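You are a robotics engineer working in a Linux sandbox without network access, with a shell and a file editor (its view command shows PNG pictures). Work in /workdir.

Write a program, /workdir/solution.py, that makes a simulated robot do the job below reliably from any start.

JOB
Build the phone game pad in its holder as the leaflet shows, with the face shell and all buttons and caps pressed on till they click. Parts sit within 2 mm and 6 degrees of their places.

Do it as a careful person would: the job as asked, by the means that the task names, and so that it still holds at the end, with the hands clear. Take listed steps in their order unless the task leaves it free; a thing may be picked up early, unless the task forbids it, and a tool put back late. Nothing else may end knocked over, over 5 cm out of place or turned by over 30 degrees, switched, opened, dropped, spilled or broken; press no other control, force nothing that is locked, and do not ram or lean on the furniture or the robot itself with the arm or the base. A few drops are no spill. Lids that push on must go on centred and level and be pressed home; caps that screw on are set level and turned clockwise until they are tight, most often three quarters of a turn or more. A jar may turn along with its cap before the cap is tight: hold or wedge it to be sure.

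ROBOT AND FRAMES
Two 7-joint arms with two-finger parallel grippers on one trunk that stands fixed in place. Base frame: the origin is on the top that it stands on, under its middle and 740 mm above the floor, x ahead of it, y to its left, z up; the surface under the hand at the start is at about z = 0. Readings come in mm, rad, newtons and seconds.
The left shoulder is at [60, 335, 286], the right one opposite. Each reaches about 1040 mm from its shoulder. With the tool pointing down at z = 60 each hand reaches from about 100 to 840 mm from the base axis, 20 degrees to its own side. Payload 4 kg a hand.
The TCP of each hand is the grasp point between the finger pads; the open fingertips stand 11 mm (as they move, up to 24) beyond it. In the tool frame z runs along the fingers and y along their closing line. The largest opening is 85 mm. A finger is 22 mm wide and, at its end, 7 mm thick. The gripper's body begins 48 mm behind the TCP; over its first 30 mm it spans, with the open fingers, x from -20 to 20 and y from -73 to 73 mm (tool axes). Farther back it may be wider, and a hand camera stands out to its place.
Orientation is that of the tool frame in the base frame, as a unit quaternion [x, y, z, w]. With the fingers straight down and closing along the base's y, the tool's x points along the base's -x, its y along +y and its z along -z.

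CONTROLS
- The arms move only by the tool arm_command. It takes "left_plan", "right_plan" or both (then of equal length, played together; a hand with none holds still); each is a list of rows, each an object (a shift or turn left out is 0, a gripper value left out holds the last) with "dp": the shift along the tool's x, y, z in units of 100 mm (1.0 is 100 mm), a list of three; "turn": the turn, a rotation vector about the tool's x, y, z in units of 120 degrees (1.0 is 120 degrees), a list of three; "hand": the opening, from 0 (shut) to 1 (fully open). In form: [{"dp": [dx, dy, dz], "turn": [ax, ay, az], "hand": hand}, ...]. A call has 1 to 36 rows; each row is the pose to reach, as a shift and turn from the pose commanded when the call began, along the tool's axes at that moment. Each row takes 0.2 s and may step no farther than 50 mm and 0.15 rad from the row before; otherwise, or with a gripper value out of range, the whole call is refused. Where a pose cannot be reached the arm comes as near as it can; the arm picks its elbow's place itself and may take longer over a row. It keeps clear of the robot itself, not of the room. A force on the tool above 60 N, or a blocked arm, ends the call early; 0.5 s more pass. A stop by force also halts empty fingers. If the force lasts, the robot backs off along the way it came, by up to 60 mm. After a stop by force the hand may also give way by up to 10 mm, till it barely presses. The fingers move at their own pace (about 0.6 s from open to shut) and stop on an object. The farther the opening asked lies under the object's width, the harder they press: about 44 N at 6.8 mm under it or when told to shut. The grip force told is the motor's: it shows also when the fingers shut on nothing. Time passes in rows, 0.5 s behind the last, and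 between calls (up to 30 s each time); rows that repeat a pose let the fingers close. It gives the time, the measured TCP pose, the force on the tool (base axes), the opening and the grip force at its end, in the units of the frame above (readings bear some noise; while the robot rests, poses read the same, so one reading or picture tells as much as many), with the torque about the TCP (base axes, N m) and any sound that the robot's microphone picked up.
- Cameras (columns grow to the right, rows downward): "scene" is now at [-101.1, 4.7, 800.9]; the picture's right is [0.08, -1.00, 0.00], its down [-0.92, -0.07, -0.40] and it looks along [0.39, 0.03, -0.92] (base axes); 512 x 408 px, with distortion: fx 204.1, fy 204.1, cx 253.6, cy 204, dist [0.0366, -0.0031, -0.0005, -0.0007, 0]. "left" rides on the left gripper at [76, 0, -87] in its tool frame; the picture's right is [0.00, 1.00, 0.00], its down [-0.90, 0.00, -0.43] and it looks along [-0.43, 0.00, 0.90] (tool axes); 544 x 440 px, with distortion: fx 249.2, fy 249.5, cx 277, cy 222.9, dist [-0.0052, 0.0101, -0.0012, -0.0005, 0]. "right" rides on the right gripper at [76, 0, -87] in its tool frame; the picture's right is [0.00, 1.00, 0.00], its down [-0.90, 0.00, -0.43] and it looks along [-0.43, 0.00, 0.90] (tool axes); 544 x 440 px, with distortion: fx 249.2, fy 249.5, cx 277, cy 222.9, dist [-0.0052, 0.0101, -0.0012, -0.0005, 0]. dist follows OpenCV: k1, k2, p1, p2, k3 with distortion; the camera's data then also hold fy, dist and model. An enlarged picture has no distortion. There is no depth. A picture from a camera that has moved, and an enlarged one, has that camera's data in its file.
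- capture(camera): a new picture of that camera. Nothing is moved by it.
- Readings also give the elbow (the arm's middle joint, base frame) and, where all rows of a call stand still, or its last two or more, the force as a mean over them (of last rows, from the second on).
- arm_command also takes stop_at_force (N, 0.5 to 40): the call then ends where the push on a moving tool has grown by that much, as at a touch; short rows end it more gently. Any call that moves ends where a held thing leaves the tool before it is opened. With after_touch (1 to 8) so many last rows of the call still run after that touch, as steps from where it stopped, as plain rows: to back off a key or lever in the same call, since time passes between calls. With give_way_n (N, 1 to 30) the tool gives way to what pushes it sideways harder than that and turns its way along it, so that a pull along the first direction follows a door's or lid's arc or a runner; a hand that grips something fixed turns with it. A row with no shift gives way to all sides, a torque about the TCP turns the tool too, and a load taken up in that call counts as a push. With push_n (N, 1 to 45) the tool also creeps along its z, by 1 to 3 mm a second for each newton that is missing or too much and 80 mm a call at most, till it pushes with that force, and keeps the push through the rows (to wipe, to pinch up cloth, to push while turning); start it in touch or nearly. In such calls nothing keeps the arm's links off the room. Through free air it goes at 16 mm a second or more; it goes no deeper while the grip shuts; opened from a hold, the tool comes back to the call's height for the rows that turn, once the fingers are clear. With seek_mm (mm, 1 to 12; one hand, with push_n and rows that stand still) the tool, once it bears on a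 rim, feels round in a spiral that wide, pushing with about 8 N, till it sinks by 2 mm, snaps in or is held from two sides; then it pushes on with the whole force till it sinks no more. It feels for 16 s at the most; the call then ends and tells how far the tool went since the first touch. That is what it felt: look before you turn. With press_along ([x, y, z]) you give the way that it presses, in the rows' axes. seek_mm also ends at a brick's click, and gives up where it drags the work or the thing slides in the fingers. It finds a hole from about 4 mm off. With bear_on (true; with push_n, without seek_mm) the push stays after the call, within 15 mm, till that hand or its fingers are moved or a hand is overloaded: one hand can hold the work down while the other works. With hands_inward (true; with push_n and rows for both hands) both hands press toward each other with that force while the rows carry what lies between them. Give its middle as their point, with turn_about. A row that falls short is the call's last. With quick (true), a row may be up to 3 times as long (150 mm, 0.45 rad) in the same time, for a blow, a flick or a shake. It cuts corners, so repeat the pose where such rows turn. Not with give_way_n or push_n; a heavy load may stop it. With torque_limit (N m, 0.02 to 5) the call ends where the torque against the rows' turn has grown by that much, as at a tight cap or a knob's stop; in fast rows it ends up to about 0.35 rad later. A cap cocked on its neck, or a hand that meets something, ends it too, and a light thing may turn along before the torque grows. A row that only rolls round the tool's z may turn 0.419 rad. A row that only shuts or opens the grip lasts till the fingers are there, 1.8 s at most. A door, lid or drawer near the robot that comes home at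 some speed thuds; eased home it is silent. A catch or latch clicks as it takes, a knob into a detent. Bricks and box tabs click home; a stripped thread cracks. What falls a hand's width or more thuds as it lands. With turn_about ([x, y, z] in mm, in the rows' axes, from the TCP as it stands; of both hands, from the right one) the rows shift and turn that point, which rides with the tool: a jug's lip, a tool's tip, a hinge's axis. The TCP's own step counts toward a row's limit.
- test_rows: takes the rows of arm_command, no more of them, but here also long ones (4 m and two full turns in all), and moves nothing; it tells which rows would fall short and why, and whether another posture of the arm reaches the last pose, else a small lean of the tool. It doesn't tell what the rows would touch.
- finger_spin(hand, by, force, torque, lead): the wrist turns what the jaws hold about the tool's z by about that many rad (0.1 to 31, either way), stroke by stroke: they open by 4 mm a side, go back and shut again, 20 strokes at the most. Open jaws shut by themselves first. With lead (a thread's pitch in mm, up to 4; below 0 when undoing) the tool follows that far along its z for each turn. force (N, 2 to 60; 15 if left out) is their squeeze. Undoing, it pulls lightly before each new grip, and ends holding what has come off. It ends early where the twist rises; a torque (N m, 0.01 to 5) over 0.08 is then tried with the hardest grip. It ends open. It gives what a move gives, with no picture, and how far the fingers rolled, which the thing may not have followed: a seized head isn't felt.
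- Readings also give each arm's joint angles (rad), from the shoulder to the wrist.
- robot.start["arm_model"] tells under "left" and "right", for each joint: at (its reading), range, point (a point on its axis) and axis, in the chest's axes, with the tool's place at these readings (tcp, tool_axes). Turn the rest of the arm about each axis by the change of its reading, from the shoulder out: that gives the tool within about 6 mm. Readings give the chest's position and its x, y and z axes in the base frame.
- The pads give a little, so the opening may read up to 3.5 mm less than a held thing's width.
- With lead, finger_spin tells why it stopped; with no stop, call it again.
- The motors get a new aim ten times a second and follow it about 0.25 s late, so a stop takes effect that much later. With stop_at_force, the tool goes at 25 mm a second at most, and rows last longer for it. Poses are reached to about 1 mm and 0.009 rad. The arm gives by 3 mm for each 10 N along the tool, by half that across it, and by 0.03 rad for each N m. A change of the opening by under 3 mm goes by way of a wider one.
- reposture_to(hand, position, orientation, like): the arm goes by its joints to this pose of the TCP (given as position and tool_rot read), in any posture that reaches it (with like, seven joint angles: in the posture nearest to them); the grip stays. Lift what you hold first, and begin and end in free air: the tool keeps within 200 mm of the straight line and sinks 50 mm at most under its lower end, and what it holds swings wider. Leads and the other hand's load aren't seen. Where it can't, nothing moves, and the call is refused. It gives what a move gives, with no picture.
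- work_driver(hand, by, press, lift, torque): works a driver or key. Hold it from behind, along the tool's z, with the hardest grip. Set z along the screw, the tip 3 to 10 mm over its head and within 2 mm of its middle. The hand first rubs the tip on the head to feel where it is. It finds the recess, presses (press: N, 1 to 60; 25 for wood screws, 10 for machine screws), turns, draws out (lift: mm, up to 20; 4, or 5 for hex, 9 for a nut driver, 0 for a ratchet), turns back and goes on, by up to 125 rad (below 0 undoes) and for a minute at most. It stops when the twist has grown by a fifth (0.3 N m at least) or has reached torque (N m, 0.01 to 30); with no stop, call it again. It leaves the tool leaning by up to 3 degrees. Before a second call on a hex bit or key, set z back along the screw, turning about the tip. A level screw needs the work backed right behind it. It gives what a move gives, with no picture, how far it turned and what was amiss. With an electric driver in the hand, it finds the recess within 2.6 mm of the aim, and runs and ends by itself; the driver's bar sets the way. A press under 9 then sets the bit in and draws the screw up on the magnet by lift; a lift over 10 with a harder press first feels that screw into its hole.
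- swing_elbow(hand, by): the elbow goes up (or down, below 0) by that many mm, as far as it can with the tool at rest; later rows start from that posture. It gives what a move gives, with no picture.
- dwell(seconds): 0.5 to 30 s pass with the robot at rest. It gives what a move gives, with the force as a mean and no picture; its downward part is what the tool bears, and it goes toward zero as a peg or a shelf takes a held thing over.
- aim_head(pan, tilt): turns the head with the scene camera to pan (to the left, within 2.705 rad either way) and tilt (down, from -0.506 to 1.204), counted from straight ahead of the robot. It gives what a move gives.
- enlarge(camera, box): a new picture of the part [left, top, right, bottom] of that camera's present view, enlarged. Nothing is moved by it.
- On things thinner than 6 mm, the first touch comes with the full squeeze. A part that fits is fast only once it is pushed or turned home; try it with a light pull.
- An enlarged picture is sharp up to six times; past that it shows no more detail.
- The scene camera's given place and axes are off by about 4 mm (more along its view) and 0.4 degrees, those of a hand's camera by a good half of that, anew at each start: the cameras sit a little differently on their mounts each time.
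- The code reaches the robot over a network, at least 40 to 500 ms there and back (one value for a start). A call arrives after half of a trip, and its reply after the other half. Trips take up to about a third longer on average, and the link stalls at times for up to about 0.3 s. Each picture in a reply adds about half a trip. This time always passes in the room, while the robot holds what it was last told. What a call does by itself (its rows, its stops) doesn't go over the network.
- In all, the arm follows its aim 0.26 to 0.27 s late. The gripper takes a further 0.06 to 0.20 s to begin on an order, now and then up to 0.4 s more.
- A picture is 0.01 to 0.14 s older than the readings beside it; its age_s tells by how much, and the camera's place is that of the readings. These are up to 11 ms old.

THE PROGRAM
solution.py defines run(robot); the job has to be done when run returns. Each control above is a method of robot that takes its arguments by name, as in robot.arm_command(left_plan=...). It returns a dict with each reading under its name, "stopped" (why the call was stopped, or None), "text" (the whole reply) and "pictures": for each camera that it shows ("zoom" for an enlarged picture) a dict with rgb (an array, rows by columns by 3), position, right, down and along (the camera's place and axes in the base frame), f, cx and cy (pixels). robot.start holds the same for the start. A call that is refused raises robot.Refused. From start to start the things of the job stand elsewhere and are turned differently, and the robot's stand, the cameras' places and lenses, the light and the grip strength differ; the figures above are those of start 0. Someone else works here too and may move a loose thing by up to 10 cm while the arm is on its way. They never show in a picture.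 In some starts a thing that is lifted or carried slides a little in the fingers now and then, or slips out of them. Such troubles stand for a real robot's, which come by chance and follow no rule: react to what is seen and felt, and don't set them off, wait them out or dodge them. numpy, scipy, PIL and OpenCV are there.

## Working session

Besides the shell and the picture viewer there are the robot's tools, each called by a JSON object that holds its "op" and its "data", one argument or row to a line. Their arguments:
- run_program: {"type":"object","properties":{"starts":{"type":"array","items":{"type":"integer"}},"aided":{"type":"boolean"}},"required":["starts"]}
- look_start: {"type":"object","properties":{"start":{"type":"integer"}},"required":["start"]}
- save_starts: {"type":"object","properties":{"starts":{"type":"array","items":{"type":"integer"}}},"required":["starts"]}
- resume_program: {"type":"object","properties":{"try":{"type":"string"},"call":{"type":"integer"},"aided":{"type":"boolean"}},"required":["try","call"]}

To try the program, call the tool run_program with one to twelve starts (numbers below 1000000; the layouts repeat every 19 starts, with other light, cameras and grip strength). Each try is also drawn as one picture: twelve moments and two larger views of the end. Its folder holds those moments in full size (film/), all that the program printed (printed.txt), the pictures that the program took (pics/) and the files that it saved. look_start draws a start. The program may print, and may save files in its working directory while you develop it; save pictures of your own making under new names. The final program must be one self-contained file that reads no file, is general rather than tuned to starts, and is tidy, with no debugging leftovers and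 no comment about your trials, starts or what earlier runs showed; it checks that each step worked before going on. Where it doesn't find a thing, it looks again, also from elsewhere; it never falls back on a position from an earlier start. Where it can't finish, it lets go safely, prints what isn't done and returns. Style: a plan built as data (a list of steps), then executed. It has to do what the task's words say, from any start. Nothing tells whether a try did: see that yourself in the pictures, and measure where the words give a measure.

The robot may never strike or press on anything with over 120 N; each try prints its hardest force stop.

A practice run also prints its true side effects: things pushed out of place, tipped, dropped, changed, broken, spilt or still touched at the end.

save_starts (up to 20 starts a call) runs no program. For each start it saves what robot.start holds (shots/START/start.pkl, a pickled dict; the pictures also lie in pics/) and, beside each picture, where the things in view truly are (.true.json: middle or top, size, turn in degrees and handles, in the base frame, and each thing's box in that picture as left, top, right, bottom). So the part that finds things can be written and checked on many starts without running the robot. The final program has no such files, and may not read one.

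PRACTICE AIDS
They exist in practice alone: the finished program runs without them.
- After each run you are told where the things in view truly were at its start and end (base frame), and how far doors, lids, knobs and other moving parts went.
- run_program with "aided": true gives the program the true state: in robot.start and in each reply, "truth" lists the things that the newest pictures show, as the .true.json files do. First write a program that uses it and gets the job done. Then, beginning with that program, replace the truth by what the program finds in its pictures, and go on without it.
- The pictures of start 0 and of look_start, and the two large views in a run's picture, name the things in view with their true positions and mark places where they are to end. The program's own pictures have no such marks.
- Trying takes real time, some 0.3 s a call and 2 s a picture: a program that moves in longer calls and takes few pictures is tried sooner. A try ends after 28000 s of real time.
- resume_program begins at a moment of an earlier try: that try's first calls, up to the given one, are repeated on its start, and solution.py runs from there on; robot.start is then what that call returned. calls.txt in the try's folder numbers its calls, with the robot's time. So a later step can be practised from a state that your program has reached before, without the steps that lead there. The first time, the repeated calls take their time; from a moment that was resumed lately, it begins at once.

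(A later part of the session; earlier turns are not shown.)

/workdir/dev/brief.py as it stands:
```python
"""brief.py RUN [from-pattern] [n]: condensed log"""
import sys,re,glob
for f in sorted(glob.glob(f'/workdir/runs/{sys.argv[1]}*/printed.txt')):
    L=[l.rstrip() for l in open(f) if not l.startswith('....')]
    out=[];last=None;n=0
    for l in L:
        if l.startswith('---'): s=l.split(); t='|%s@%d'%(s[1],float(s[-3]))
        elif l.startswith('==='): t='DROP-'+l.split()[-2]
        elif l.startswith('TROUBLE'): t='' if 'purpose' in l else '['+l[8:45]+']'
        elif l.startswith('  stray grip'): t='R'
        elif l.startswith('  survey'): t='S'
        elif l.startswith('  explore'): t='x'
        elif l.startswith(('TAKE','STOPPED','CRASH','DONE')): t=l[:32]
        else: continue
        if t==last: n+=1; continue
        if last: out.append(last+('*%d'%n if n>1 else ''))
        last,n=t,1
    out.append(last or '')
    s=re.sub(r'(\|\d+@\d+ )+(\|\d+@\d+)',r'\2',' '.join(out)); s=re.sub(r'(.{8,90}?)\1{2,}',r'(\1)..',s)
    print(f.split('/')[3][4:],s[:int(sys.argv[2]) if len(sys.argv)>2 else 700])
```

{"op": "run_program", "data": {
  "starts": [305,306,307,308,309,310,313,316,317,319,320,321]
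}}

```text
start 305: the program ran to its end; ended at 946 s after 655 calls; force stops 0; side effects: none; picture: runs/023_start305/film.png
truly, at the start (base frame, mm): lower shell middle [54.0, 165.0, 9.0], turned -69.0 degrees; pad battery middle [421.0, 6.0, 4.0], turned 178.0 degrees; circuit board middle [383.0, 263.0, 14.0], turned -84.0 degrees; contact rubber middle [446.0, 446.0, 14.0], turned -122.0 degrees; rumble motor middle [173.0, 323.0, 5.0], turned 6.0 degrees; stick module middle [266.0, 171.0, 8.0], turned 33.0 degrees; contact rubber middle [413.0, 391.0, 14.0], turned -122.0 degrees; face shell middle [411.0, -335.0, 8.0], turned -152.0 degrees; shoulder bar middle [297.0, -329.0, 6.0], turned -99.0 degrees; thumb cap middle [261.0, -358.0, 7.0], turned -105.0 degrees; thumb cap middle [309.0, -169.0, 7.0], turned -64.0 degrees; direction cross middle [78.0, -127.0, 7.0], turned -34.0 degrees; home button middle [379.0, 95.0, 6.0], turned 150.0 degrees; play button middle [344.0, -179.0, 6.0], turned -23.0 degrees; play button middle [273.0, -275.0, 6.0], turned -1.0 degrees; rubber rest middle [431.0, 420.0, 6.0], turned -122.0 degrees
truly, at the end (base frame, mm): lower shell middle [252.0, 38.0, 21.0], turned -90.0 degrees; circuit board middle [253.0, 38.0, 28.0], turned -90.0 degrees; contact rubber middle [250.0, -7.0, 29.0], turned 73.0 degrees; stick module middle [241.0, 55.0, 35.0], turned 0.0 degrees; contact rubber middle [251.0, 84.0, 29.0], turned 104.0 degrees; face shell middle [252.0, 38.0, 31.0], turned -90.0 degrees; shoulder bar middle [275.0, 72.0, 38.0], turned -90.0 degrees; thumb cap middle [241.0, 22.0, 43.0], turned -90.0 degrees; shoulder bar middle [275.0, 4.0, 38.0], turned 90.0 degrees; thumb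 cap middle [241.0, 55.0, 43.0], turned -49.0 degrees; direction cross middle [250.0, 84.0, 39.0], turned 0.0 degrees; home button middle [266.0, 38.0, 38.0], turned 90.0 degrees; play button middle [239.0, -8.0, 38.0], turned -1.0 degrees; play button middle [250.0, 4.0, 38.0], turned 105.0 degrees; rubber rest middle [431.0, 420.0, 6.0], turned -122.0 degrees; compact case middle [255.0, -773.0, 4.0], turned -92.0 degrees
0.3   0.23  0.03 -0.06]
  in hand 72 [-0.66 -0.07  0.  ] share 1.00 width 17.40
  over seat [ -0.66   0.36 -11.3    0.19   0.17   0.17]
  >> {'heard': 'snap'}
  in seat True [ 0.17 -0.67  0.5  -0.19 -0.17  0.06] [-0.5  0.6  2.3] deep 0.30
  press 8 [-0.38  0.52 -0.3 ] [ 0.8 -0.1  2.9]
  placed 73 [-0.27 -0.27  0.  ] 0.86
--- 19 thumb cap 899.2 call 625
  grip left [ 261.65 -353.87   32.3 ] -90.00 opening 28 hold [-5.8  -1.55 32.3   0.    0.    0.26]
  recognise thumb cap [np.float32(1.0)]
  inspect 74 thumb cap [ 261.09 -357.87    0.  ] 0.00 moved 2.07 share 1.00
  at grip False [-0.07 -0.61  0.4  -0.16  0.32  0.32] [-0.1  0.3 -0.5]
  shut 17.30 20.0 [-0.07 -0.61  0.4  -0.16  0.32  0.32]
  in hand 75 [-0.87 -0.1  -0.  ] share 1.00 width 17.30
  over seat [-0.01  0.8  -9.9   0.    0.   -0.09]
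  >> {'heard': 'snap'}
  in seat False [0.37 0.18 0.9  0.14 0.18 0.39] [-0.5 -0.4  8.4] deep 0.40
  press 8 [-0.05 -0.05 -0.1 ] [ 0.4 -0.5  3. ]
  placed 76 [ 0.24 -0.35  0.  ] 0.81
DONE 945.9 []
............................................................................................................................................................................................................................................................................................................................................................................................................................................................................................................................................................................................................................................................................................................................................................................................................................................................................................................................................................................................................................................................................................................................................................................................................................................................................................................................................................................................................................................................................................................................................................

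start 306: the program ran to its end; ended at 1062 s after 650 calls; force stops 0; side effects: none; picture: runs/023_start306/film.png
truly, at the start (base frame, mm): lower shell middle [316.0, 338.0, 9.0], turned 149.0 degrees; pad battery middle [416.0, 203.0, 4.0], turned -6.0 degrees; circuit board middle [447.0, 358.0, 14.0], turned -90.0 degrees; rumble motor middle [272.0, 451.0, 5.0], turned -26.0 degrees; stick module middle [181.0, 179.0, 8.0], turned -162.0 degrees; contact rubber middle [566.0, 500.0, 14.0], turned -106.0 degrees; stick module middle [265.0, 519.0, 8.0], turned -176.0 degrees; contact rubber middle [548.0, 438.0, 14.0], turned -106.0 degrees; face shell middle [133.0, 35.0, 8.0], turned -92.0 degrees; thumb cap middle [527.0, -219.0, 7.0], turned 146.0 degrees; shoulder bar middle [321.0, -48.0, 6.0], turned 95.0 degrees; thumb cap middle [365.0, -77.0, 7.0], turned 161.0 degrees; direction cross middle [205.0, 98.0, 7.0], turned -20.0 degrees; home button middle [322.0, -9.0, 6.0], turned 30.0 degrees; play button middle [418.0, -318.0, 6.0], turned -139.0 degrees; play button middle [219.0, -252.0, 6.0], turned 76.0 degrees
truly, at the end (base frame, mm): lower shell middle [302.0, 138.0, 21.0], turned -90.0 degrees; pad battery middle [303.0, 138.0, 18.0], turned -89.0 degrees; circuit board middle [303.0, 138.0, 28.0], turned -90.0 degrees; rumble motor middle [303.0, 182.0, 19.0], turned -89.0 degrees; contact rubber middle [300.0, 92.0, 29.0], turned -106.0 degrees; stick module middle [290.0, 122.0, 35.0], turned 90.0 degrees; contact rubber middle [301.0, 183.0, 29.0], turned -77.0 degrees; face shell middle [302.0, 138.0, 31.0], turned -90.0 degrees; shoulder bar middle [325.0, 104.0, 38.0], turned -90.0 degrees; thumb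 cap middle [290.0, 122.0, 43.0], turned -153.0 degrees; thumb cap middle [291.0, 154.0, 43.0], turned 175.0 degrees; direction cross middle [301.0, 184.0, 39.0], turned 0.0 degrees; home button middle [316.0, 138.0, 38.0], turned 91.0 degrees; play button middle [312.0, 92.0, 38.0], turned -80.0 degrees; play button middle [300.0, 80.0, 38.0], turned 92.0 degrees; play button middle [289.0, 92.0, 38.0], turned -79.0 degrees
 -0.11 -0.06]
  in hand 78 [-0.32  0.4   0.  ] share 0.95 width 18.20
  over seat [  0.27  -0.43 -11.    -0.06   0.22   0.09]
  >> {'heard': 'snap'}
  in seat True [-0.54  0.96  0.6  -0.14  0.08 -0.13] [ 0.  -0.3  3.3] deep 0.10
  press 8 [ 0.67  0.26 -0.  ] [-0.5  0.   1.5]
  placed 79 [ 1.06  0.78 -0.  ] 0.76
--- 19 thumb cap 1012.3 call 620
  grip right [ 529.94 -221.28   32.3 ] 45.00 opening 28 hold [ 0.    0.   32.3  -0.   -0.   -2.88]
  recognise thumb cap [np.float32(1.0)]
  inspect 80 thumb cap [ 526.48 -219.38    0.  ] 0.00 moved 3.94 share 1.00
  at grip False [-0.21  0.38  0.4  -0.15  0.06 -0.03] [ 0.3 -0.3  0.1]
  shut 17.90 24.5 [-0.35  0.24  0.5  -0.15  0.06 -0.03]
  in hand 81 [-1.01  0.24  0.  ] share 1.00 width 17.90
  over seat [ -0.02  -0.66 -11.4    0.09  -0.07   0.18]
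  >> {'heard': 'snap'}
  in seat True [-0.7   0.3   0.5   0.09 -0.07  0.18] [-0.9  0.6  0.7] deep 0.50
  press 8 [ 0.    1.73 -0.2 ] [-0.1 -0.2  1.8]
  placed 82 [0.54 0.62 0.  ] 0.99
DONE 1062.2 []
............................................................................................................................................................................................................................................................................................................................................................................................................................................................................................................................................................................................................................................................................................................................................................................................................................................................................................................................................................................................................................................................................................................................................................................................................................................................................................................................................................................................................................................................................................................................................................

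start 307: the program ran to its end; ended at 891 s after 600 calls; force stops 0; side effects: none; picture: runs/023_start307/film.png
truly, at the start (base frame, mm): lower shell middle [440.0, 19.0, 9.0], turned 36.0 degrees; pad battery middle [187.0, 16.0, 4.0], turned 143.0 degrees; circuit board middle [348.0, 180.0, 14.0], turned -113.0 degrees; rumble motor middle [319.0, 443.0, 5.0], turned 171.0 degrees; stick module middle [263.0, 291.0, 8.0], turned -65.0 degrees; contact rubber middle [561.0, 372.0, 14.0], turned -118.0 degrees; rumble motor middle [226.0, 310.0, 5.0], turned -7.0 degrees; stick module middle [105.0, 40.0, 8.0], turned 74.0 degrees; contact rubber middle [532.0, 315.0, 14.0], turned -118.0 degrees; face shell middle [582.0, -436.0, 8.0], turned -115.0 degrees; shoulder bar middle [408.0, -204.0, 6.0], turned 95.0 degrees; thumb cap middle [176.0, -237.0, 7.0], turned 156.0 degrees; shoulder bar middle [350.0, -182.0, 6.0], turned 94.0 degrees; thumb cap middle [393.0, -288.0, 7.0], turned 151.0 degrees; direction cross middle [348.0, -237.0, 7.0], turned -18.0 degrees; home button middle [267.0, -255.0, 6.0], turned 124.0 degrees
truly, at the end (base frame, mm): lower shell middle [302.0, -12.0, 21.0], turned -90.0 degrees; circuit board middle [303.0, -12.0, 28.0], turned -90.0 degrees; rumble motor middle [302.0, -56.0, 19.0], turned -90.0 degrees; stick module middle [291.0, 5.0, 35.0], turned -90.0 degrees; contact rubber middle [301.0, -57.0, 29.0], turned -103.0 degrees; contact rubber middle [301.0, 34.0, 29.0], turned 107.0 degrees; face shell middle [302.0, -12.0, 31.0], turned -90.0 degrees; shoulder bar middle [325.0, -46.0, 38.0], turned 90.0 degrees; thumb cap middle [291.0, 5.0, 43.0], turned 157.0 degrees; shoulder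 bar middle [325.0, 22.0, 38.0], turned 90.0 degrees; thumb cap middle [291.0, -28.0, 43.0], turned 151.0 degrees; direction cross middle [300.0, 34.0, 39.0], turned 0.0 degrees; home button middle [316.0, -12.0, 38.0], turned 90.0 degrees; play button middle [289.0, -58.0, 38.0], turned 151.0 degrees; play button middle [301.0, -46.0, 38.0], turned -66.0 degrees; rubber rest middle [548.0, 345.0, 6.0], turned -118.0 degrees
08 -0.08 -0.32]
  in hand 69 [-0.64  0.14 -0.  ] share 1.00 width 18.20
  over seat [  0.32   0.44 -11.6   -0.08  -0.08   0.02]
  >> {'heard': 'snap'}
  in seat False [-0.08 -0.46  1.    0.08 -0.08  0.02] [0.2 0.7 5.4] deep -0.00
  press 8 [ 0.65 -0.36 -0.3 ] [-0.6 -0.3  2.4]
  placed 70 [ 0.3  -0.04 -0.  ] 1.00
--- 19 thumb cap 847.2 call 570
  grip left [ 395.24 -287.97   32.3 ] -75.00 opening 28 hold [ 0.    0.   32.3   0.    0.    0.26]
  recognise thumb cap [np.float32(1.0)]
  inspect 71 thumb cap [ 392.91 -287.91    0.  ] 0.00 moved 2.33 share 1.00
  at grip False [ 0.07 -0.69  0.3   0.    0.   -0.27] [ 0.   0.  -0.2]
  shut 17.10 19.3 [ 0.17 -0.67  0.3   0.    0.   -0.27]
  in hand 72 [-1.31  0.14 -0.  ] share 1.00 width 17.10
  over seat [  0.44   0.62 -10.8    0.     0.     0.07]
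  >> {'heard': 'snap'}
  in seat False [ 0.31 -0.04  1.3   0.    0.    0.07] [-0.2  0.9  5.6] deep 0.30
  press 8 [-0.1   0.94 -0.3 ] [0.  0.1 1.5]
  placed 73 [-0.04 -0.71 -0.  ] 0.93
DONE 891.0 []
............................................................................................................................................................................................................................................................................................................................................................................................................................................................................................................................................................................................................................................................................................................................................................................................................................................................................................................................................................................................................................................................................................................................................................................................................................................................................................................................................................................................................................................................................................................................................................

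start 308: the program ran to its end; ended at 1034 s after 597 calls; force stops 0; side effects: none; picture: runs/023_start308/film.png
truly, at the start (base frame, mm): lower shell middle [125.0, 160.0, 9.0], turned -142.0 degrees; pad battery middle [424.0, -206.0, 4.0], turned 157.0 degrees; circuit board middle [364.0, 57.0, 14.0], turned -58.0 degrees; rumble motor middle [363.0, 226.0, 5.0], turned -78.0 degrees; stick module middle [483.0, 78.0, 8.0], turned 129.0 degrees; contact rubber middle [509.0, 230.0, 14.0], turned -61.0 degrees; rumble motor middle [470.0, 305.0, 5.0], turned 152.0 degrees; stick module middle [411.0, -44.0, 8.0], turned 85.0 degrees; contact rubber middle [540.0, 174.0, 14.0], turned -61.0 degrees; face shell middle [264.0, -333.0, 8.0], turned 180.0 degrees; shoulder bar middle [453.0, -363.0, 6.0], turned 130.0 degrees; thumb cap middle [476.0, -433.0, 7.0], turned -102.0 degrees; direction cross middle [379.0, -156.0, 7.0], turned 179.0 degrees; home button middle [459.0, -100.0, 6.0], turned -119.0 degrees; play button middle [319.0, -561.0, 6.0], turned -89.0 degrees; play button middle [535.0, -554.0, 6.0], turned -15.0 degrees
truly, at the end (base frame, mm): lower shell middle [303.0, -162.0, 21.0], turned -90.0 degrees; pad battery middle [302.0, -161.0, 18.0], turned -90.0 degrees; circuit board middle [303.0, -162.0, 28.0], turned -90.0 degrees; rumble motor middle [303.0, -118.0, 19.0], turned -90.0 degrees; stick module middle [290.0, -179.0, 35.0], turned 90.0 degrees; contact rubber middle [300.0, -208.0, 29.0], turned -107.0 degrees; rumble motor middle [302.0, -206.0, 19.0], turned -90.0 degrees; stick module middle [291.0, -146.0, 35.0], turned 89.0 degrees; contact rubber middle [301.0, -116.0, 29.0], turned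 -76.0 degrees; face shell middle [303.0, -162.0, 31.0], turned -90.0 degrees; shoulder bar middle [325.0, -196.0, 38.0], turned -89.0 degrees; thumb cap middle [290.0, -179.0, 43.0], turned 115.0 degrees; shoulder bar middle [325.0, -128.0, 38.0], turned 90.0 degrees; thumb cap middle [291.0, -146.0, 43.0], turned -43.0 degrees; direction cross middle [300.0, -116.0, 39.0], turned 180.0 degrees; home button middle [317.0, -162.0, 38.0], turned -90.0 degrees
ise thumb cap [np.float32(0.79)]
  inspect 79 thumb cap [ 176.22 -443.26    0.  ] 0.00 moved 0.84 share 0.79
  at grip False [-0.49  0.49 -0.04 -0.13  0.07 -0.08] [0.2 0.1 0.4]
  shut 17.80 25.7 [-0.38  0.54  0.03 -0.13  0.07 -0.08]
  set down [ 351.5 -348.5    0. ] tilt 0.00 lean 15.00 fall 0.00
  on mat [-0.36  0.26 -0.9 ] [0.5 0.2 0.3]
  grip right [ 351.14 -348.24   32.3 ] -74.78 opening 28 hold [ 0.    0.   32.3   0.    0.    0.79]
  recognise thumb cap [np.float32(1.0)]
  inspect 80 thumb cap [ 351.07 -348.97    0.  ] 0.22 moved 0.73 share 1.00
  at grip False [ 0.37  0.27 -0.8  -0.03 -0.41  0.01] [-0.2  0.3  0. ]
  shut 17.50 25.5 [-0.06 -0.05 -0.7  -0.09  0.07  0.01]
  in hand 81 [-1.35  0.09 -0.  ] share 1.00 width 17.50
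  over seat [  0.05   0.32 -10.8   -0.04  -0.11   0.39]
  >> {'heard': 'snap'}
  in seat True [ 0.12 -0.46  1.   -0.04 -0.11  0.39] [-0.3 -0.5  1. ] deep -0.70
  press 8 [-0.3  -0.39 -0.2 ] [ 0.1 -0.6  1.4]
  placed 82 [-0.62 -0.82  0.  ] 0.98
DONE 1034.2 []
............................................................................................................................................................................................................................................................................................................................................................................................................................................................................................................................................................................................................................................................................................................................................................................................................................................................................................................................................................................................................................................................................................................................................................................................................................................................................................................................................................................................................................................................................................................................................................

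start 309: the program ran to its end; ended at 1297 s after 755 calls; force stops 0; side effects: none; picture: runs/023_start309/film.png
truly, at the start (base frame, mm): lower shell middle [171.0, 93.0, 9.0], turned 59.0 degrees; pad battery middle [202.0, 393.0, 4.0], turned -176.0 degrees; circuit board middle [444.0, 211.0, 14.0], turned -83.0 degrees; rumble motor middle [420.0, 547.0, 5.0], turned -1.0 degrees; stick module middle [399.0, -71.0, 8.0], turned -9.0 degrees; contact rubber middle [583.0, 361.0, 14.0], turned -115.0 degrees; rumble motor middle [410.0, 359.0, 5.0], turned 0.0 degrees; stick module middle [314.0, 248.0, 8.0], turned 48.0 degrees; contact rubber middle [557.0, 303.0, 14.0], turned -115.0 degrees; face shell middle [243.0, -130.0, 8.0], turned -3.0 degrees; thumb cap middle [459.0, -17.0, 7.0], turned 115.0 degrees; thumb cap middle [344.0, -119.0, 7.0], turned -15.0 degrees; direction cross middle [444.0, -275.0, 7.0], turned 108.0 degrees; home button middle [430.0, -189.0, 6.0], turned -86.0 degrees; play button middle [413.0, -320.0, 6.0], turned 86.0 degrees; play button middle [497.0, 90.0, 6.0], turned -69.0 degrees
truly, at the end (base frame, mm): lower shell middle [302.0, 38.0, 21.0], turned -90.0 degrees; circuit board middle [302.0, 38.0, 28.0], turned -90.0 degrees; stick module middle [290.0, 54.0, 35.0], turned -1.0 degrees; contact rubber middle [299.0, -8.0, 29.0], turned -98.0 degrees; rumble motor middle [302.0, 82.0, 19.0], turned -90.0 degrees; contact rubber middle [301.0, 83.0, 29.0], turned -69.0 degrees; face shell middle [302.0, 38.0, 31.0], turned -90.0 degrees; shoulder bar middle [324.0, 4.0, 38.0], turned 89.0 degrees; thumb cap middle [290.0, 21.0, 43.0], turned 98.0 degrees; thumb cap middle [290.0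, 54.0, 43.0], turned -1.0 degrees; direction cross middle [300.0, 84.0, 39.0], turned 0.0 degrees; home button middle [316.0, 38.0, 38.0], turned -90.0 degrees; play button middle [288.0, -8.0, 38.0], turned 57.0 degrees; play button middle [300.0, 3.0, 38.0], turned -69.0 degrees; compact case middle [305.0, -773.0, 4.0], turned -92.0 degrees; rubber rest middle [571.0, 334.0, 6.0], turned -115.0 degrees
4   0.03 -0.23  0.05]
  in hand 97 [-0.44  0.33  0.  ] share 0.88 width 18.00
  over seat [ -0.11  -0.86 -10.9   -0.25   0.05  -0.41]
  >> {'heard': 'snap'}
  in seat True [-0.12  0.17  0.5  -0.17  0.19 -0.41] [-0.1  0.1  1.8] deep 0.40
  press 8 [ 0.14  0.59 -0.3 ] [ 0.1 -0.9  2.6]
  placed 98 [ 0.37  0.45 -0.  ] 0.75
--- 19 thumb cap 1255.0 call 726
  grip left [460.85 -17.36  32.3 ] -30.00 opening 28 hold [ 0.    0.   32.3   0.    0.    0.79]
  recognise thumb cap [np.float32(0.8)]
  inspect 99 thumb cap [459.09 -17.16   0.  ] 0.00 moved 1.77 share 0.80
  at grip False [-0.08 -0.14 -1.4  -0.25 -0.05  0.02] [ 0.  -0.6 -0.3]
  shut 18.00 19.3 [ 0.01 -0.19 -1.2   0.16 -0.28  0.02]
  in hand 100 [-1.67  0.41 -0.  ] share 0.93 width 18.00
  over seat [ -0.06   0.56 -11.4    0.19   0.17   0.03]
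  >> {'heard': 'snap'}
  in seat False [0.43 0.2  1.6  0.45 0.18 0.03] [0.9 1.  4.1] deep -1.20
  press 8 [ 0.65  0.55 -0.4 ] [-0.3 -0.2  1.4]
  placed 101 [ 0.52 -0.29 -0.  ] 1.00
DONE 1297.3 []
............................................................................................................................................................................................................................................................................................................................................................................................................................................................................................................................................................................................................................................................................................................................................................................................................................................................................................................................................................................................................................................................................................................................................................................................................................................................................................................................................................................................................................................................................................................................................................

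start 310: the program ran to its end; ended at 2012 s after 938 calls; force stops 0; side effects: none; picture: runs/023_start310/film.png
truly, at the start (base frame, mm): lower shell middle [237.0, 133.0, 9.0], turned -17.0 degrees; pad battery middle [323.0, 248.0, 4.0], turned 44.0 degrees; circuit board middle [426.0, 129.0, 14.0], turned -53.0 degrees; rumble motor middle [262.0, 291.0, 5.0], turned 144.0 degrees; stick module middle [255.0, 418.0, 8.0], turned -112.0 degrees; contact rubber middle [425.0, 348.0, 14.0], turned -106.0 degrees; rumble motor middle [505.0, 339.0, 5.0], turned -44.0 degrees; stick module middle [205.0, 267.0, 8.0], turned 81.0 degrees; contact rubber middle [408.0, 287.0, 14.0], turned -106.0 degrees; face shell middle [275.0, -266.0, 8.0], turned 31.0 degrees; shoulder bar middle [460.0, -150.0, 6.0], turned 179.0 degrees; thumb cap middle [381.0, -547.0, 7.0], turned 146.0 degrees; shoulder bar middle [196.0, -412.0, 6.0], turned 49.0 degrees; thumb cap middle [520.0, -443.0, 7.0], turned 33.0 degrees; direction cross middle [379.0, -464.0, 7.0], turned -8.0 degrees; home button middle [511.0, -291.0, 6.0], turned 161.0 degrees
truly, at the end (base frame, mm): lower shell middle [302.0, -62.0, 21.0], turned -90.0 degrees; pad battery middle [302.0, -62.0, 18.0], turned -90.0 degrees; circuit board middle [302.0, -61.0, 28.0], turned -90.0 degrees; rumble motor middle [303.0, -18.0, 19.0], turned -90.0 degrees; stick module middle [290.0, -78.0, 35.0], turned -180.0 degrees; contact rubber middle [300.0, -107.0, 29.0], turned -105.0 degrees; rumble motor middle [302.0, -106.0, 19.0], turned -90.0 degrees; contact rubber middle [301.0, -16.0, 29.0], turned -76.0 degrees; face shell middle [302.0, -62.0, 31.0], turned -90.0 degrees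; shoulder bar middle [325.0, -28.0, 38.0], turned -90.0 degrees; thumb cap middle [290.0, -78.0, 43.0], turned -122.0 degrees; shoulder bar middle [325.0, -96.0, 38.0], turned 90.0 degrees; thumb cap middle [290.0, -45.0, 43.0], turned 93.0 degrees; direction cross middle [300.0, -16.0, 39.0], turned 89.0 degrees; home button middle [316.0, -62.0, 38.0], turned 90.0 degrees; play button middle [312.0, -108.0, 38.0], turned -98.0 degrees
]
  in hand 139 [-0.84  0.08 -0.  ] share 0.93 width 18.60
  over seat [  0.73  -0.32 -10.8    0.     0.     0.14]
  >> {'heard': 'snap'}
  in seat False [ 0.53  1.08  1.   -0.08  0.08  0.14] [ 0.  -1.2  7.5] deep -0.10
  press 8 [ 0.05 -0.02 -0.2 ] [-0.9 -0.1  1.2]
  placed 140 [-1.16  0.83 -0.  ] 0.71
--- 19 thumb cap 1964.3 call 908
  grip right [ 381.54 -546.46   32.3 ] 15.00 opening 28 hold [ 0.    0.   32.3  -0.   -0.   -2.88]
  recognise thumb cap [np.float32(0.97)]
  inspect 141 thumb cap [ 380.49 -547.56    0.  ] 0.00 moved 1.52 share 0.97
  at grip False [ 0.08  0.48 -0.1   0.    0.    0.07] [ 0.  -0.6 -0.4]
  shut 17.70 25.7 [ 0.25  0.63 -0.2   0.    0.    0.07]
  in hand 142 [-0.85  0.23  0.  ] share 0.92 width 17.70
  over seat [  0.16  -0.21 -10.6   -0.16  -0.02   0.03]
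  >> {'heard': 'snap'}
  in seat True [ 0.16  0.2   0.8  -0.34  0.12 -0.13] [ 0.4 -0.2  0.8] deep -0.20
  press 8 [ 0.29 -0.14 -0.4 ] [-0.4  0.1  1.1]
  placed 143 [-0.45  0.49 -0.  ] 0.88
DONE 2012.0 []
............................................................................................................................................................................................................................................................................................................................................................................................................................................................................................................................................................................................................................................................................................................................................................................................................................................................................................................................................................................................................................................................................................................................................................................................................................................................................................................................................................................................................................................................................................................................................................

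start 313: the program ran to its end; ended at 152 s after 67 calls; force stops 0; side effects: none; picture: runs/023_start313/film.png
truly, at the start (base frame, mm): lower shell middle [113.0, -177.0, 9.0], turned 39.0 degrees; pad battery middle [289.0, 8.0, 4.0], turned 101.0 degrees; circuit board middle [402.0, -51.0, 14.0], turned -80.0 degrees; rumble motor middle [509.0, 305.0, 5.0], turned 165.0 degrees; stick module middle [122.0, 84.0, 8.0], turned 36.0 degrees; contact rubber middle [530.0, 231.0, 14.0], turned -107.0 degrees; rumble motor middle [271.0, 59.0, 5.0], turned -4.0 degrees; stick module middle [432.0, 239.0, 8.0], turned -162.0 degrees; contact rubber middle [511.0, 170.0, 14.0], turned -107.0 degrees; face shell middle [338.0, -326.0, 8.0], turned 3.0 degrees; shoulder bar middle [224.0, -263.0, 6.0], turned -15.0 degrees; thumb cap middle [289.0, -567.0, 7.0], turned 66.0 degrees; shoulder bar middle [634.0, -435.0, 6.0], turned -66.0 degrees; thumb cap middle [547.0, -416.0, 7.0], turned -57.0 degrees; direction cross middle [303.0, -401.0, 7.0], turned 62.0 degrees; play button middle [402.0, -166.0, 6.0], turned 11.0 degrees
truly, at the end (base frame, mm): lower shell middle [113.0, -177.0, 9.0], turned 39.0 degrees; pad battery middle [289.0, 8.0, 4.0], turned 101.0 degrees; circuit board middle [402.0, -51.0, 14.0], turned -80.0 degrees; rumble motor middle [509.0, 305.0, 5.0], turned 165.0 degrees; stick module middle [122.0, 84.0, 8.0], turned 36.0 degrees; contact rubber middle [530.0, 231.0, 14.0], turned -107.0 degrees; rumble motor middle [271.0, 59.0, 5.0], turned -4.0 degrees; stick module middle [432.0, 239.0, 8.0], turned -162.0 degrees; contact rubber middle [511.0, 170.0, 14.0], turned -107.0 degrees; face shell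 middle [338.0, -326.0, 8.0], turned 3.0 degrees; shoulder bar middle [224.0, -263.0, 6.0], turned -15.0 degrees; thumb cap middle [289.0, -567.0, 7.0], turned 66.0 degrees; shoulder bar middle [634.0, -435.0, 6.0], turned -66.0 degrees; thumb cap middle [547.0, -416.0, 7.0], turned -57.0 degrees; direction cross middle [303.0, -401.0, 7.0], turned 62.0 degrees; home button middle [151.0, -564.0, 6.0], turned -129.0 degrees
~~~~~^^^^^^^^^^^^^^^^^^^^^^^^^^^^
  File "solution.py", line 1887, in explore
    views += self.look_round(point)
             ~~~~~~~~~~~~~~~^^^^^^^
  File "solution.py", line 1861, in look_round
    arm = self.view_from_above(point, 190)
  File "solution.py", line 1855, in view_from_above
    if tool is not None and self.visit(arm, tool):
                            ~~~~~~~~~~^^^^^^^^^^^
  File "solution.py", line 1870, in visit
    self.travel(arm, tool)
    ~~~~~~~~~~~^^^^^^^^^^^
  File "solution.py", line 1766, in travel
    self.drive(arm, target)
    ~~~~~~~~~~^^^^^^^^^^^^^
  File "solution.py", line 1775, in drive
    arm.swing(joints, arm.forward(joints)[0])
    ~~~~~~~~~^^^^^^^^^^^^^^^^^^^^^^^^^^^^^^^^
  File "solution.py", line 1123, in swing
    raise Trouble('the %s arm stopped: %s' % (self.side, reply['stopped']))
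<run_path>.Trouble: the left arm stopped: stopped (left hand): the arm was blocked (forearm on something outside); the commanded pose is now the measured one

............................................................................................................................................................................................................................................................................................................................................................................................................................................................................................................................................................................................................................................................................................................................................................................................................................................................................................................................................................................................................................................................................................................................................................................................................................................................................................................................................................................................................................................................................................................................................................

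start 316: the program ran to its end; ended at 1260 s after 696 calls; force stops 0; side effects: none; picture: runs/023_start316/film.png
truly, at the start (base frame, mm): lower shell middle [178.0, 225.0, 9.0], turned -72.0 degrees; pad battery middle [416.0, -76.0, 4.0], turned 153.0 degrees; circuit board middle [366.0, 229.0, 14.0], turned -85.0 degrees; rumble motor middle [375.0, 487.0, 5.0], turned 8.0 degrees; stick module middle [451.0, 121.0, 8.0], turned -8.0 degrees; contact rubber middle [501.0, 407.0, 14.0], turned -91.0 degrees; rumble motor middle [280.0, 499.0, 5.0], turned 149.0 degrees; stick module middle [258.0, 240.0, 8.0], turned -170.0 degrees; contact rubber middle [500.0, 343.0, 14.0], turned -91.0 degrees; face shell middle [120.0, 16.0, 8.0], turned -101.0 degrees; shoulder bar middle [272.0, -272.0, 6.0], turned -74.0 degrees; thumb cap middle [389.0, -284.0, 7.0], turned -48.0 degrees; thumb cap middle [554.0, -337.0, 7.0], turned 168.0 degrees; direction cross middle [196.0, -65.0, 7.0], turned 52.0 degrees; home button middle [539.0, -300.0, 6.0], turned 135.0 degrees; play button middle [325.0, -111.0, 6.0], turned 53.0 degrees
truly, at the end (base frame, mm): lower shell middle [302.0, 39.0, 21.0], turned -90.0 degrees; pad battery middle [302.0, 38.0, 18.0], turned -90.0 degrees; circuit board middle [302.0, 39.0, 28.0], turned -90.0 degrees; rumble motor middle [302.0, 82.0, 19.0], turned -90.0 degrees; stick module middle [290.0, 55.0, 35.0], turned 0.0 degrees; contact rubber middle [299.0, -7.0, 29.0], turned -123.0 degrees; rumble motor middle [302.0, -6.0, 19.0], turned -90.0 degrees; stick module middle [290.0, 22.0, 35.0], turned 180.0 degrees; contact rubber middle [301.0, 84.0, 29.0], turned -77.0 degrees; face shell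 middle [302.0, 39.0, 31.0], turned -90.0 degrees; thumb cap middle [290.0, 55.0, 43.0], turned -33.0 degrees; shoulder bar middle [325.0, 5.0, 38.0], turned 90.0 degrees; thumb cap middle [290.0, 22.0, 43.0], turned -130.0 degrees; direction cross middle [300.0, 85.0, 39.0], turned 90.0 degrees; home button middle [316.0, 39.0, 38.0], turned -90.0 degrees; play button middle [312.0, -7.0, 38.0], turned 149.0 degrees
.5  0.2  0.8]
  placed 84 [ 0.24  0.87 -0.  ] 0.77
--- 19 thumb cap 1202.6 call 660
  grip right [ 552.34 -336.34   32.3 ] 45.00 opening 28 hold [ 0.    0.   32.3  -0.   -0.   -2.88]
  recognise thumb cap [np.float32(0.98)]
  inspect 85 thumb cap [ 553.15 -337.35    0.  ] 0.00 moved 1.29 share 0.98
  at grip False [-0.14 -0.36 -0.6   0.    0.   -0.18] [0.  0.8 0.2]
  shut 18.30 20.7 [-0.21 -0.29 -0.4   0.11  0.04 -0.18]
  in hand 86 [-0.8   0.04  0.  ] share 1.00 width 18.30
  over seat [ -0.38  -0.05 -11.5   -0.09   0.07  -0.2 ]
  in seat True [ 0.69 -0.18 -2.    0.    0.   -0.2 ] [-0.1  0.   0.8] deep -0.40
  leant [ 0.69 -0.18 -2.   -0.09  0.07 -0.2 ] [-1.5 -1.6  8. ]
  >> {'the right tool went since the first touch': [0.4, -2.3, -2.8], 'heard': 'snap'}
  >> stopped stopped in row 2 (right hand): it sank and bears again, or is held from two sides; the commanded pose is now the measured one
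  press 8 [ 0.1   0.45 -0.3 ] [0.1 0.1 2.4]
  placed 87 [0.25 0.17 0.  ] 0.82
DONE 1260.3 []
............................................................................................................................................................................................................................................................................................................................................................................................................................................................................................................................................................................................................................................................................................................................................................................................................................................................................................................................................................................................................................................................................................................................................................................................................................................................................................................................................................................................................................................................................................................................................................

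start 317: the program ran to its end; ended at 1093 s after 746 calls; force stops 0; side effects: none; picture: runs/023_start317/film.png
truly, at the start (base frame, mm): lower shell middle [303.0, 517.0, 9.0], turned 12.0 degrees; pad battery middle [146.0, 330.0, 4.0], turned 2.0 degrees; circuit board middle [423.0, 205.0, 14.0], turned -60.0 degrees; rumble motor middle [303.0, 334.0, 5.0], turned -23.0 degrees; stick module middle [354.0, 447.0, 8.0], turned -156.0 degrees; contact rubber middle [487.0, 377.0, 14.0], turned -120.0 degrees; rumble motor middle [621.0, 350.0, 5.0], turned -170.0 degrees; stick module middle [403.0, 339.0, 8.0], turned -170.0 degrees; contact rubber middle [455.0, 321.0, 14.0], turned -120.0 degrees; face shell middle [156.0, -26.0, 8.0], turned -48.0 degrees; shoulder bar middle [481.0, -254.0, 6.0], turned 171.0 degrees; thumb cap middle [289.0, -117.0, 7.0], turned 79.0 degrees; thumb cap middle [128.0, -286.0, 7.0], turned 97.0 degrees; direction cross middle [401.0, 62.0, 7.0], turned 72.0 degrees; home button middle [348.0, -98.0, 6.0], turned 140.0 degrees; play button middle [485.0, -88.0, 6.0], turned 139.0 degrees
truly, at the end (base frame, mm): lower shell middle [302.0, 38.0, 21.0], turned -90.0 degrees; circuit board middle [303.0, 38.0, 28.0], turned -90.0 degrees; rumble motor middle [302.0, 82.0, 19.0], turned -90.0 degrees; stick module middle [291.0, 21.0, 35.0], turned 180.0 degrees; contact rubber middle [300.0, -8.0, 29.0], turned -105.0 degrees; rumble motor middle [302.0, -6.0, 19.0], turned -90.0 degrees; stick module middle [291.0, 54.0, 35.0], turned 180.0 degrees; contact rubber middle [301.0, 83.0, 29.0], turned -76.0 degrees; face shell middle [302.0, 38.0, 31.0], turned -90.0 degrees; shoulder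 bar middle [325.0, 4.0, 38.0], turned -90.0 degrees; thumb cap middle [291.0, 54.0, 43.0], turned 95.0 degrees; thumb cap middle [291.0, 21.0, 43.0], turned 119.0 degrees; direction cross middle [300.0, 84.0, 39.0], turned 91.0 degrees; home button middle [316.0, 38.0, 38.0], turned 90.0 degrees; play button middle [312.0, -8.0, 38.0], turned 171.0 degrees; play button middle [300.0, -20.0, 38.0], turned 120.0 degrees
e thumb cap [np.float32(0.8)]
  inspect 80 thumb cap [ 125.45 -286.23    0.  ] 0.00 moved 2.57 share 0.80
  at grip False [ 0.06  0.07  0.82 -0.14  0.2  -0.07] [-0.1  0.4 -0.8]
  shut 17.70 19.7 [ 0.06  0.07  0.82 -0.14  0.2  -0.07]
  set down [ 223.5 -124.5    0. ] tilt 0.00 lean 35.00 fall 0.00
  on mat [-0.35 -0.63 -0.2 ] [ 0.   0.4 -0.2]
  grip right [ 223.15 -125.13   32.3 ] 90.27 opening 28 hold [ 0.    0.   32.3  -0.   -0.   -2.88]
  recognise thumb cap [np.float32(0.85)]
  inspect 81 thumb cap [ 225.1  -125.29    0.  ] 0.27 moved 1.95 share 0.85
  at grip False [-0.51 -0.2  -0.4  -0.    0.16  0.11] [-0.2 -0.8  0.7]
  shut 17.80 19.8 [-0.51 -0.2  -0.4  -0.    0.16  0.11]
  in hand 82 [-1.07  0.15  0.  ] share 0.90 width 17.80
  over seat [ -0.07  -0.29 -11.1   -0.39  -0.13   0.01]
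  >> {'heard': 'snap'}
  in seat True [ 0.06  0.37  0.8  -0.39 -0.13  0.01] [0.2 0.2 1.5] deep -0.40
  press 8 [ 1.11  1.11 -0.1 ] [-0.8 -0.5  2.6]
  placed 83 [-0.08  0.4   0.  ] 0.72
DONE 1092.5 []
............................................................................................................................................................................................................................................................................................................................................................................................................................................................................................................................................................................................................................................................................................................................................................................................................................................................................................................................................................................................................................................................................................................................................................................................................................................................................................................................................................................................................................................................................................................................................................

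start 319: the program ran to its end; ended at 1114 s after 683 calls; force stops 0; side effects: none; picture: runs/023_start319/film.png
truly, at the start (base frame, mm): lower shell middle [346.0, 367.0, 9.0], turned 106.0 degrees; pad battery middle [470.0, 17.0, 4.0], turned 170.0 degrees; circuit board middle [414.0, 162.0, 14.0], turned -66.0 degrees; stick module middle [273.0, 277.0, 8.0], turned -102.0 degrees; contact rubber middle [490.0, 355.0, 14.0], turned -93.0 degrees; rumble motor middle [326.0, 199.0, 5.0], turned 9.0 degrees; stick module middle [414.0, -53.0, 8.0], turned -25.0 degrees; contact rubber middle [486.0, 291.0, 14.0], turned -93.0 degrees; face shell middle [165.0, -208.0, 8.0], turned -46.0 degrees; shoulder bar middle [484.0, -402.0, 6.0], turned 16.0 degrees; thumb cap middle [543.0, -357.0, 7.0], turned 93.0 degrees; thumb cap middle [433.0, -336.0, 7.0], turned -65.0 degrees; direction cross middle [375.0, 5.0, 7.0], turned 119.0 degrees; play button middle [256.0, -322.0, 6.0], turned -139.0 degrees; play button middle [339.0, 70.0, 6.0], turned 67.0 degrees; play button middle [336.0, -297.0, 6.0], turned -63.0 degrees
truly, at the end (base frame, mm): lower shell middle [302.0, -61.0, 21.0], turned -90.0 degrees; pad battery middle [303.0, -61.0, 18.0], turned -90.0 degrees; circuit board middle [302.0, -61.0, 28.0], turned -90.0 degrees; stick module middle [290.0, -77.0, 35.0], turned -90.0 degrees; contact rubber middle [300.0, -107.0, 29.0], turned -108.0 degrees; rumble motor middle [303.0, -106.0, 19.0], turned -90.0 degrees; stick module middle [290.0, -44.0, 35.0], turned 0.0 degrees; contact rubber middle [300.0, -16.0, 29.0], turned -78.0 degrees; face shell middle [302.0, -61.0, 31.0], turned -90.0 degrees; shoulder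 bar middle [325.0, -95.0, 38.0], turned 90.0 degrees; thumb cap middle [290.0, -77.0, 43.0], turned 153.0 degrees; thumb cap middle [290.0, -44.0, 43.0], turned -7.0 degrees; direction cross middle [300.0, -16.0, 39.0], turned 90.0 degrees; home button middle [316.0, -61.0, 38.0], turned 90.0 degrees; play button middle [312.0, -107.0, 38.0], turned -123.0 degrees; play button middle [301.0, -119.0, 38.0], turned 50.0 degrees
 -0.09]
  in hand 73 [-1.01  0.01  0.  ] share 1.00 width 17.80
  over seat [  0.03  -0.34 -10.7    0.06  -0.22   0.15]
  >> {'heard': 'snap'}
  in seat False [-0.85  0.19  1.5   0.02  0.36 -0.32] [ 1.2 -0.8  7. ] deep -0.80
  press 8 [ 1.82 -0.89 -0.4 ] [-0.3 -0.1  1.8]
  placed 74 [-0.04  0.06 -0.  ] 0.85
--- 19 thumb cap 1055.8 call 648
  grip right [ 542.52 -356.79   32.3 ] 45.00 opening 28 hold [ 0.    0.   32.3  -0.   -0.   -2.88]
  recognise thumb cap [np.float32(1.0)]
  inspect 75 thumb cap [ 542.66 -357.18    0.  ] 0.00 moved 0.42 share 1.00
  at grip False [-0.83  0.32 -0.4  -0.04  0.11 -0.03] [-0.1  0.   0.6]
  shut 17.60 29.5 [-0.97 -0.1  -0.2  -0.04  0.11 -0.03]
  in hand 76 [-0.76  0.12  0.  ] share 1.00 width 17.60
  over seat [  0.18   0.54 -11.7    0.     0.     0.05]
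  >> {'heard': 'snap'}
  in seat True [ 0.53  0.02  0.3  -0.07 -0.09  0.05] [-0.8  0.2  2. ] deep -0.20
  press 8 [ 0.5   0.37 -0.2 ] [-0.3  0.   2.3]
  placed 77 [-0.12  0.4  -0.  ] 0.94
DONE 1113.6 []
............................................................................................................................................................................................................................................................................................................................................................................................................................................................................................................................................................................................................................................................................................................................................................................................................................................................................................................................................................................................................................................................................................................................................................................................................................................................................................................................................................................................................................................................................................................................................................

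start 320: the program ran to its end; ended at 1622 s after 890 calls; force stops 0; side effects: none; picture: runs/023_start320/film.png
truly, at the start (base frame, mm): lower shell middle [395.0, 248.0, 9.0], turned 58.0 degrees; pad battery middle [300.0, 661.0, 4.0], turned 159.0 degrees; circuit board middle [374.0, 435.0, 14.0], turned -78.0 degrees; rumble motor middle [215.0, 395.0, 5.0], turned 131.0 degrees; stick module middle [273.0, 591.0, 8.0], turned 40.0 degrees; contact rubber middle [387.0, 633.0, 14.0], turned -85.0 degrees; rumble motor middle [572.0, 451.0, 5.0], turned 32.0 degrees; stick module middle [16.0, 479.0, 8.0], turned 151.0 degrees; contact rubber middle [393.0, 569.0, 14.0], turned -85.0 degrees; face shell middle [26.0, 136.0, 8.0], turned 71.0 degrees; shoulder bar middle [520.0, -78.0, 6.0], turned 98.0 degrees; thumb cap middle [303.0, 5.0, 7.0], turned 5.0 degrees; thumb cap middle [251.0, -267.0, 7.0], turned -173.0 degrees; direction cross middle [232.0, -115.0, 7.0], turned 102.0 degrees; home button middle [334.0, 60.0, 6.0], turned -44.0 degrees; play button middle [320.0, -46.0, 6.0], turned -48.0 degrees
truly, at the end (base frame, mm): lower shell middle [252.0, 188.0, 21.0], turned -90.0 degrees; pad battery middle [253.0, 188.0, 18.0], turned -90.0 degrees; circuit board middle [253.0, 188.0, 28.0], turned -90.0 degrees; stick module middle [241.0, 172.0, 35.0], turned -90.0 degrees; contact rubber middle [251.0, 143.0, 29.0], turned 79.0 degrees; rumble motor middle [252.0, 144.0, 19.0], turned -90.0 degrees; stick module middle [240.0, 205.0, 35.0], turned 89.0 degrees; contact rubber middle [251.0, 234.0, 29.0], turned -68.0 degrees; face shell middle [252.0, 188.0, 31.0], turned -90.0 degrees; thumb cap middle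 [240.0, 205.0, 43.0], turned 18.0 degrees; shoulder bar middle [275.0, 154.0, 38.0], turned -90.0 degrees; thumb cap middle [241.0, 172.0, 43.0], turned -146.0 degrees; direction cross middle [250.0, 234.0, 39.0], turned 90.0 degrees; home button middle [266.0, 188.0, 38.0], turned -90.0 degrees; play button middle [239.0, 142.0, 38.0], turned 119.0 degrees; play button middle [250.0, 154.0, 38.0], turned -120.0 degrees
 -0.40
  press 8 [ 0.45 -0.24 -0.3 ] [ 0.1 -0.8  1.6]
  placed 125 [-0.67  0.02 -0.  ] 0.71
--- 19 thumb cap 1567.3 call 858
  grip left [ 251.06 -279.5    32.3 ] -75.00 opening 28 hold [ 0.    0.   32.3   0.    0.    0.79]
  recognise thumb cap [np.float32(1.0)]
  inspect 126 thumb cap [ 250.79 -266.59    0.  ] 0.00 moved 12.91 share 1.00
  grip left [ 250.79 -266.59   32.3 ] -75.00 opening 28 hold [ 0.    0.   32.3   0.    0.    0.79]
  recognise thumb cap [np.float32(1.0)]
  inspect 127 thumb cap [ 250.73 -266.81    0.  ] 0.00 moved 0.23 share 1.00
  at grip False [ 0.34  0.23  0.6  -0.09  0.07  0.21] [ 0.1 -0.3  0.5]
  shut 18.00 19.5 [ 0.34  0.23  0.7  -0.09  0.07  0.21]
  in hand 128 [-1.25 -0.12 -0.  ] share 0.95 width 18.00
  over seat [  0.36   0.5  -11.5    0.15   0.06  -0.21]
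  in seat False [-0.28  0.85  2.7   0.04  0.11  0.3 ] [-0.3 -0.6  4.8] deep 0.70
  >> {'heard': 'snap'}
  press 8 [ 0.49 -0.56 -0.3 ] [0.5 0.2 2.7]
  placed 129 [ 0.01 -0.7  -0.  ] 0.78
DONE 1621.8 []
............................................................................................................................................................................................................................................................................................................................................................................................................................................................................................................................................................................................................................................................................................................................................................................................................................................................................................................................................................................................................................................................................................................................................................................................................................................................................................................................................................................................................................................................................................................................................................

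start 321: the program ran to its end; ended at 1051 s after 702 calls; force stops 0; side effects: none; picture: runs/023_start321/film.png
truly, at the start (base frame, mm): lower shell middle [265.0, 206.0, 9.0], turned 118.0 degrees; pad battery middle [291.0, 475.0, 4.0], turned -122.0 degrees; circuit board middle [463.0, 171.0, 14.0], turned -85.0 degrees; rumble motor middle [372.0, 191.0, 5.0], turned 116.0 degrees; stick module middle [266.0, 370.0, 8.0], turned 140.0 degrees; contact rubber middle [410.0, 356.0, 14.0], turned -65.0 degrees; rumble motor middle [533.0, 349.0, 5.0], turned 44.0 degrees; stick module middle [176.0, 192.0, 8.0], turned 168.0 degrees; contact rubber middle [437.0, 298.0, 14.0], turned -65.0 degrees; face shell middle [163.0, -149.0, 8.0], turned -3.0 degrees; shoulder bar middle [154.0, -324.0, 6.0], turned 78.0 degrees; thumb cap middle [401.0, 142.0, 7.0], turned -75.0 degrees; shoulder bar middle [394.0, -38.0, 6.0], turned -86.0 degrees; thumb cap middle [224.0, -224.0, 7.0], turned -171.0 degrees; direction cross middle [402.0, -94.0, 7.0], turned 63.0 degrees; play button middle [497.0, -187.0, 6.0], turned 114.0 degrees
truly, at the end (base frame, mm): lower shell middle [302.0, 38.0, 21.0], turned -90.0 degrees; pad battery middle [302.0, 39.0, 18.0], turned -90.0 degrees; circuit board middle [303.0, 38.0, 28.0], turned -90.0 degrees; rumble motor middle [303.0, 83.0, 19.0], turned -90.0 degrees; stick module middle [291.0, 22.0, 35.0], turned 180.0 degrees; contact rubber middle [301.0, -8.0, 29.0], turned -110.0 degrees; rumble motor middle [303.0, -5.0, 19.0], turned -90.0 degrees; stick module middle [291.0, 55.0, 35.0], turned -180.0 degrees; contact rubber middle [301.0, 84.0, 29.0], turned -81.0 degrees; face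 shell middle [302.0, 38.0, 31.0], turned -90.0 degrees; shoulder bar middle [325.0, 4.0, 38.0], turned 90.0 degrees; thumb cap middle [291.0, 55.0, 43.0], turned -75.0 degrees; shoulder bar middle [325.0, 72.0, 38.0], turned -89.0 degrees; thumb cap middle [291.0, 22.0, 43.0], turned -160.0 degrees; direction cross middle [300.0, 84.0, 39.0], turned 90.0 degrees; home button middle [316.0, 38.0, 38.0], turned -90.0 degrees
0.08  0.2 ]
  in hand 79 [-1.19  0.26 -0.  ] share 0.98 width 17.20
  over seat [ -0.07  -1.13 -10.2   -0.08  -0.14  -0.13]
  >> {'heard': 'snap'}
  in seat True [ 1.47 -0.    0.6  -0.08 -0.14 -0.13] [ 0.2 -0.1  1.6] deep 0.00
  press 8 [-0.12 -0.38 -0.5 ] [-0.1  0.4  1.6]
  placed 80 [-0.64  0.98  0.  ] 0.81
--- 19 thumb cap 1004.3 call 673
  grip left [ 223.59 -225.94   32.3 ] -75.00 opening 28 hold [ 0.    0.   32.3   0.    0.    0.52]
  recognise thumb cap [np.float32(1.0)]
  inspect 81 thumb cap [ 223.68 -223.21    0.  ] 0.00 moved 2.74 share 1.00
  at grip False [-0.45  0.89 -0.7   0.    0.   -0.36] [-0.1  0.4  0. ]
  shut 17.80 16.5 [-0.43  0.79 -0.7   0.    0.    0.14]
  in hand 82 [-1.12  0.15  0.  ] share 1.00 width 17.80
  over seat [ -0.1   -0.34 -10.2   -0.16  -0.04   0.27]
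  >> {'heard': 'snap'}
  in seat False [-0.34 -0.71  2.5  -0.25  0.01  0.18] [-2.   0.9  5.6] deep -0.70
  press 8 [ 0.13 -0.07 -0.2 ] [0.1 0.2 1.6]
  placed 83 [-0.79  0.23 -0.  ] 1.00
DONE 1051.0 []
............................................................................................................................................................................................................................................................................................................................................................................................................................................................................................................................................................................................................................................................................................................................................................................................................................................................................................................................................................................................................................................................................................................................................................................................................................................................................................................................................................................................................................................................................................................................................................
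```

```bash
cd /workdir; python3 dev/brief.py 023 420; head -30 runs/023_start313/printed.txt | cut -c1-220; tail -5 runs/023_start313/calls.txt | cut -c1-420
```

```text
start305 x*2 |19@899 DONE 945.9 []
start306 x |3@230 [the part slipped out of the fingers] |19@1012 DONE 1062.2 []
start307 |19@847 DONE 891.0 []
start308 x |19@963 DONE 1034.2 []
start309 x*6 |4@353 [the part slipped out of the fingers] R |17@1080 [the part slipped out of the fingers] |19@1255 DONE 1297.3 []
start310 |0@91 [the part slipped out of the fingers] R |7@605 [the part slipped out of the fingers] S x*12 R |19@1964 DONE 2012.0 []
start313 x*8 CRASH Traceback (most recent cal
start316 |0@105 [the part slipped out of the fingers] |3@333 [the part slipped out of the fingers] |13@919 [reposture_to was refused: it found no]*2 |19@1202 DONE 1260.3 []
start317 |0@90 [the lower shell does not go in] |1@173 [the right arm falls short]*2 S [the fingers did not get the battery] S |19@1020 DONE 1092.5 []
start319 |9@459 [something is in the way of the finger] S |19@1055 DONE 1113.6 []
start320 x*12 |3@380 x*11 S x*6 |19@1567 DONE 1621.8 []
start321 |8@379 [the fingers did not get the stick mod] S |19@1004 DONE 1051.0 []
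  right calibrated [-0.19  0.73] [0.89 1.09 1.65 8.79 0.16 0.47] [ 301.96 -162.2 ] -90.08 [0.86 0.96 0.75 0.98 0.8  0.73]
  left calibrated [0.64 0.54] [ 2.03 -0.53  0.09 -1.82  0.23 -1.6 ] [ 301.97 -162.08] -89.83 [0.88 0.98 0.9  0.98 0.85 0.79]
  head [ -4.33   1.77 -25.07  -3.47  -1.99   1.73] [0.8]
  missing ['home button', 'purple button', 'teal button']
  explore [ 145.5 -534.5    5. ] ['home button', 'purple button', 'teal button']
  explore [ 249.5 -712.5    5. ] ['purple button']
  explore [121.5 409.5   5. ] ['purple button']
  explore [  85.5 -388.5    5. ] ['purple button']
  explore [85.5 -0.5  5. ] ['purple button']
  explore [ 681.5 -404.5    5. ] ['purple button']
  explore [  29.5 -272.5    5. ] ['purple button']
  explore [ 11.5 291.5   5. ] ['purple button']
  >> {'hardest press of base, trunk or arm so far': '34 N', 'stops so far': 1, 'the left forearm leant on something, up to 44 N': ''}
  >> stopped stopped (left hand): the arm was blocked (forearm on something outside); the commanded pose is now the measured one
CRASH Traceback (most recent call last):
  File "solution.py", line 2369, in run
    worker.set_up()
    ~~~~~~~~~~~~~^^
  File "solution.py", line 1817, in set_up
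    self.explore(list(self.table.missing()))
    ~~~~~~~~~~~~^^^^^^^^^^^^^^^^^^^^^^^^^^^^
  File "solution.py", line 1887, in explore
    views += self.look_round(point)
             ~~~~~~~~~~~~~~~^^^^^^^
  File "solution.py", line 1861, in look_round
    arm = self.view_from_above(point, 190)
  File "solution.py", line 1855, in view_from_above
    if tool is not None and self.visit(arm, tool):
                            ~~~~~~~~~~^^^^^^^^^^^
  File "solution.py", line 1870, in visit
63 136.4 s reposture_to
64 136.4 s enlarge
65 145.1 s reposture_to
66 149.4 s reposture_to
67 151.6 s reposture_to
```

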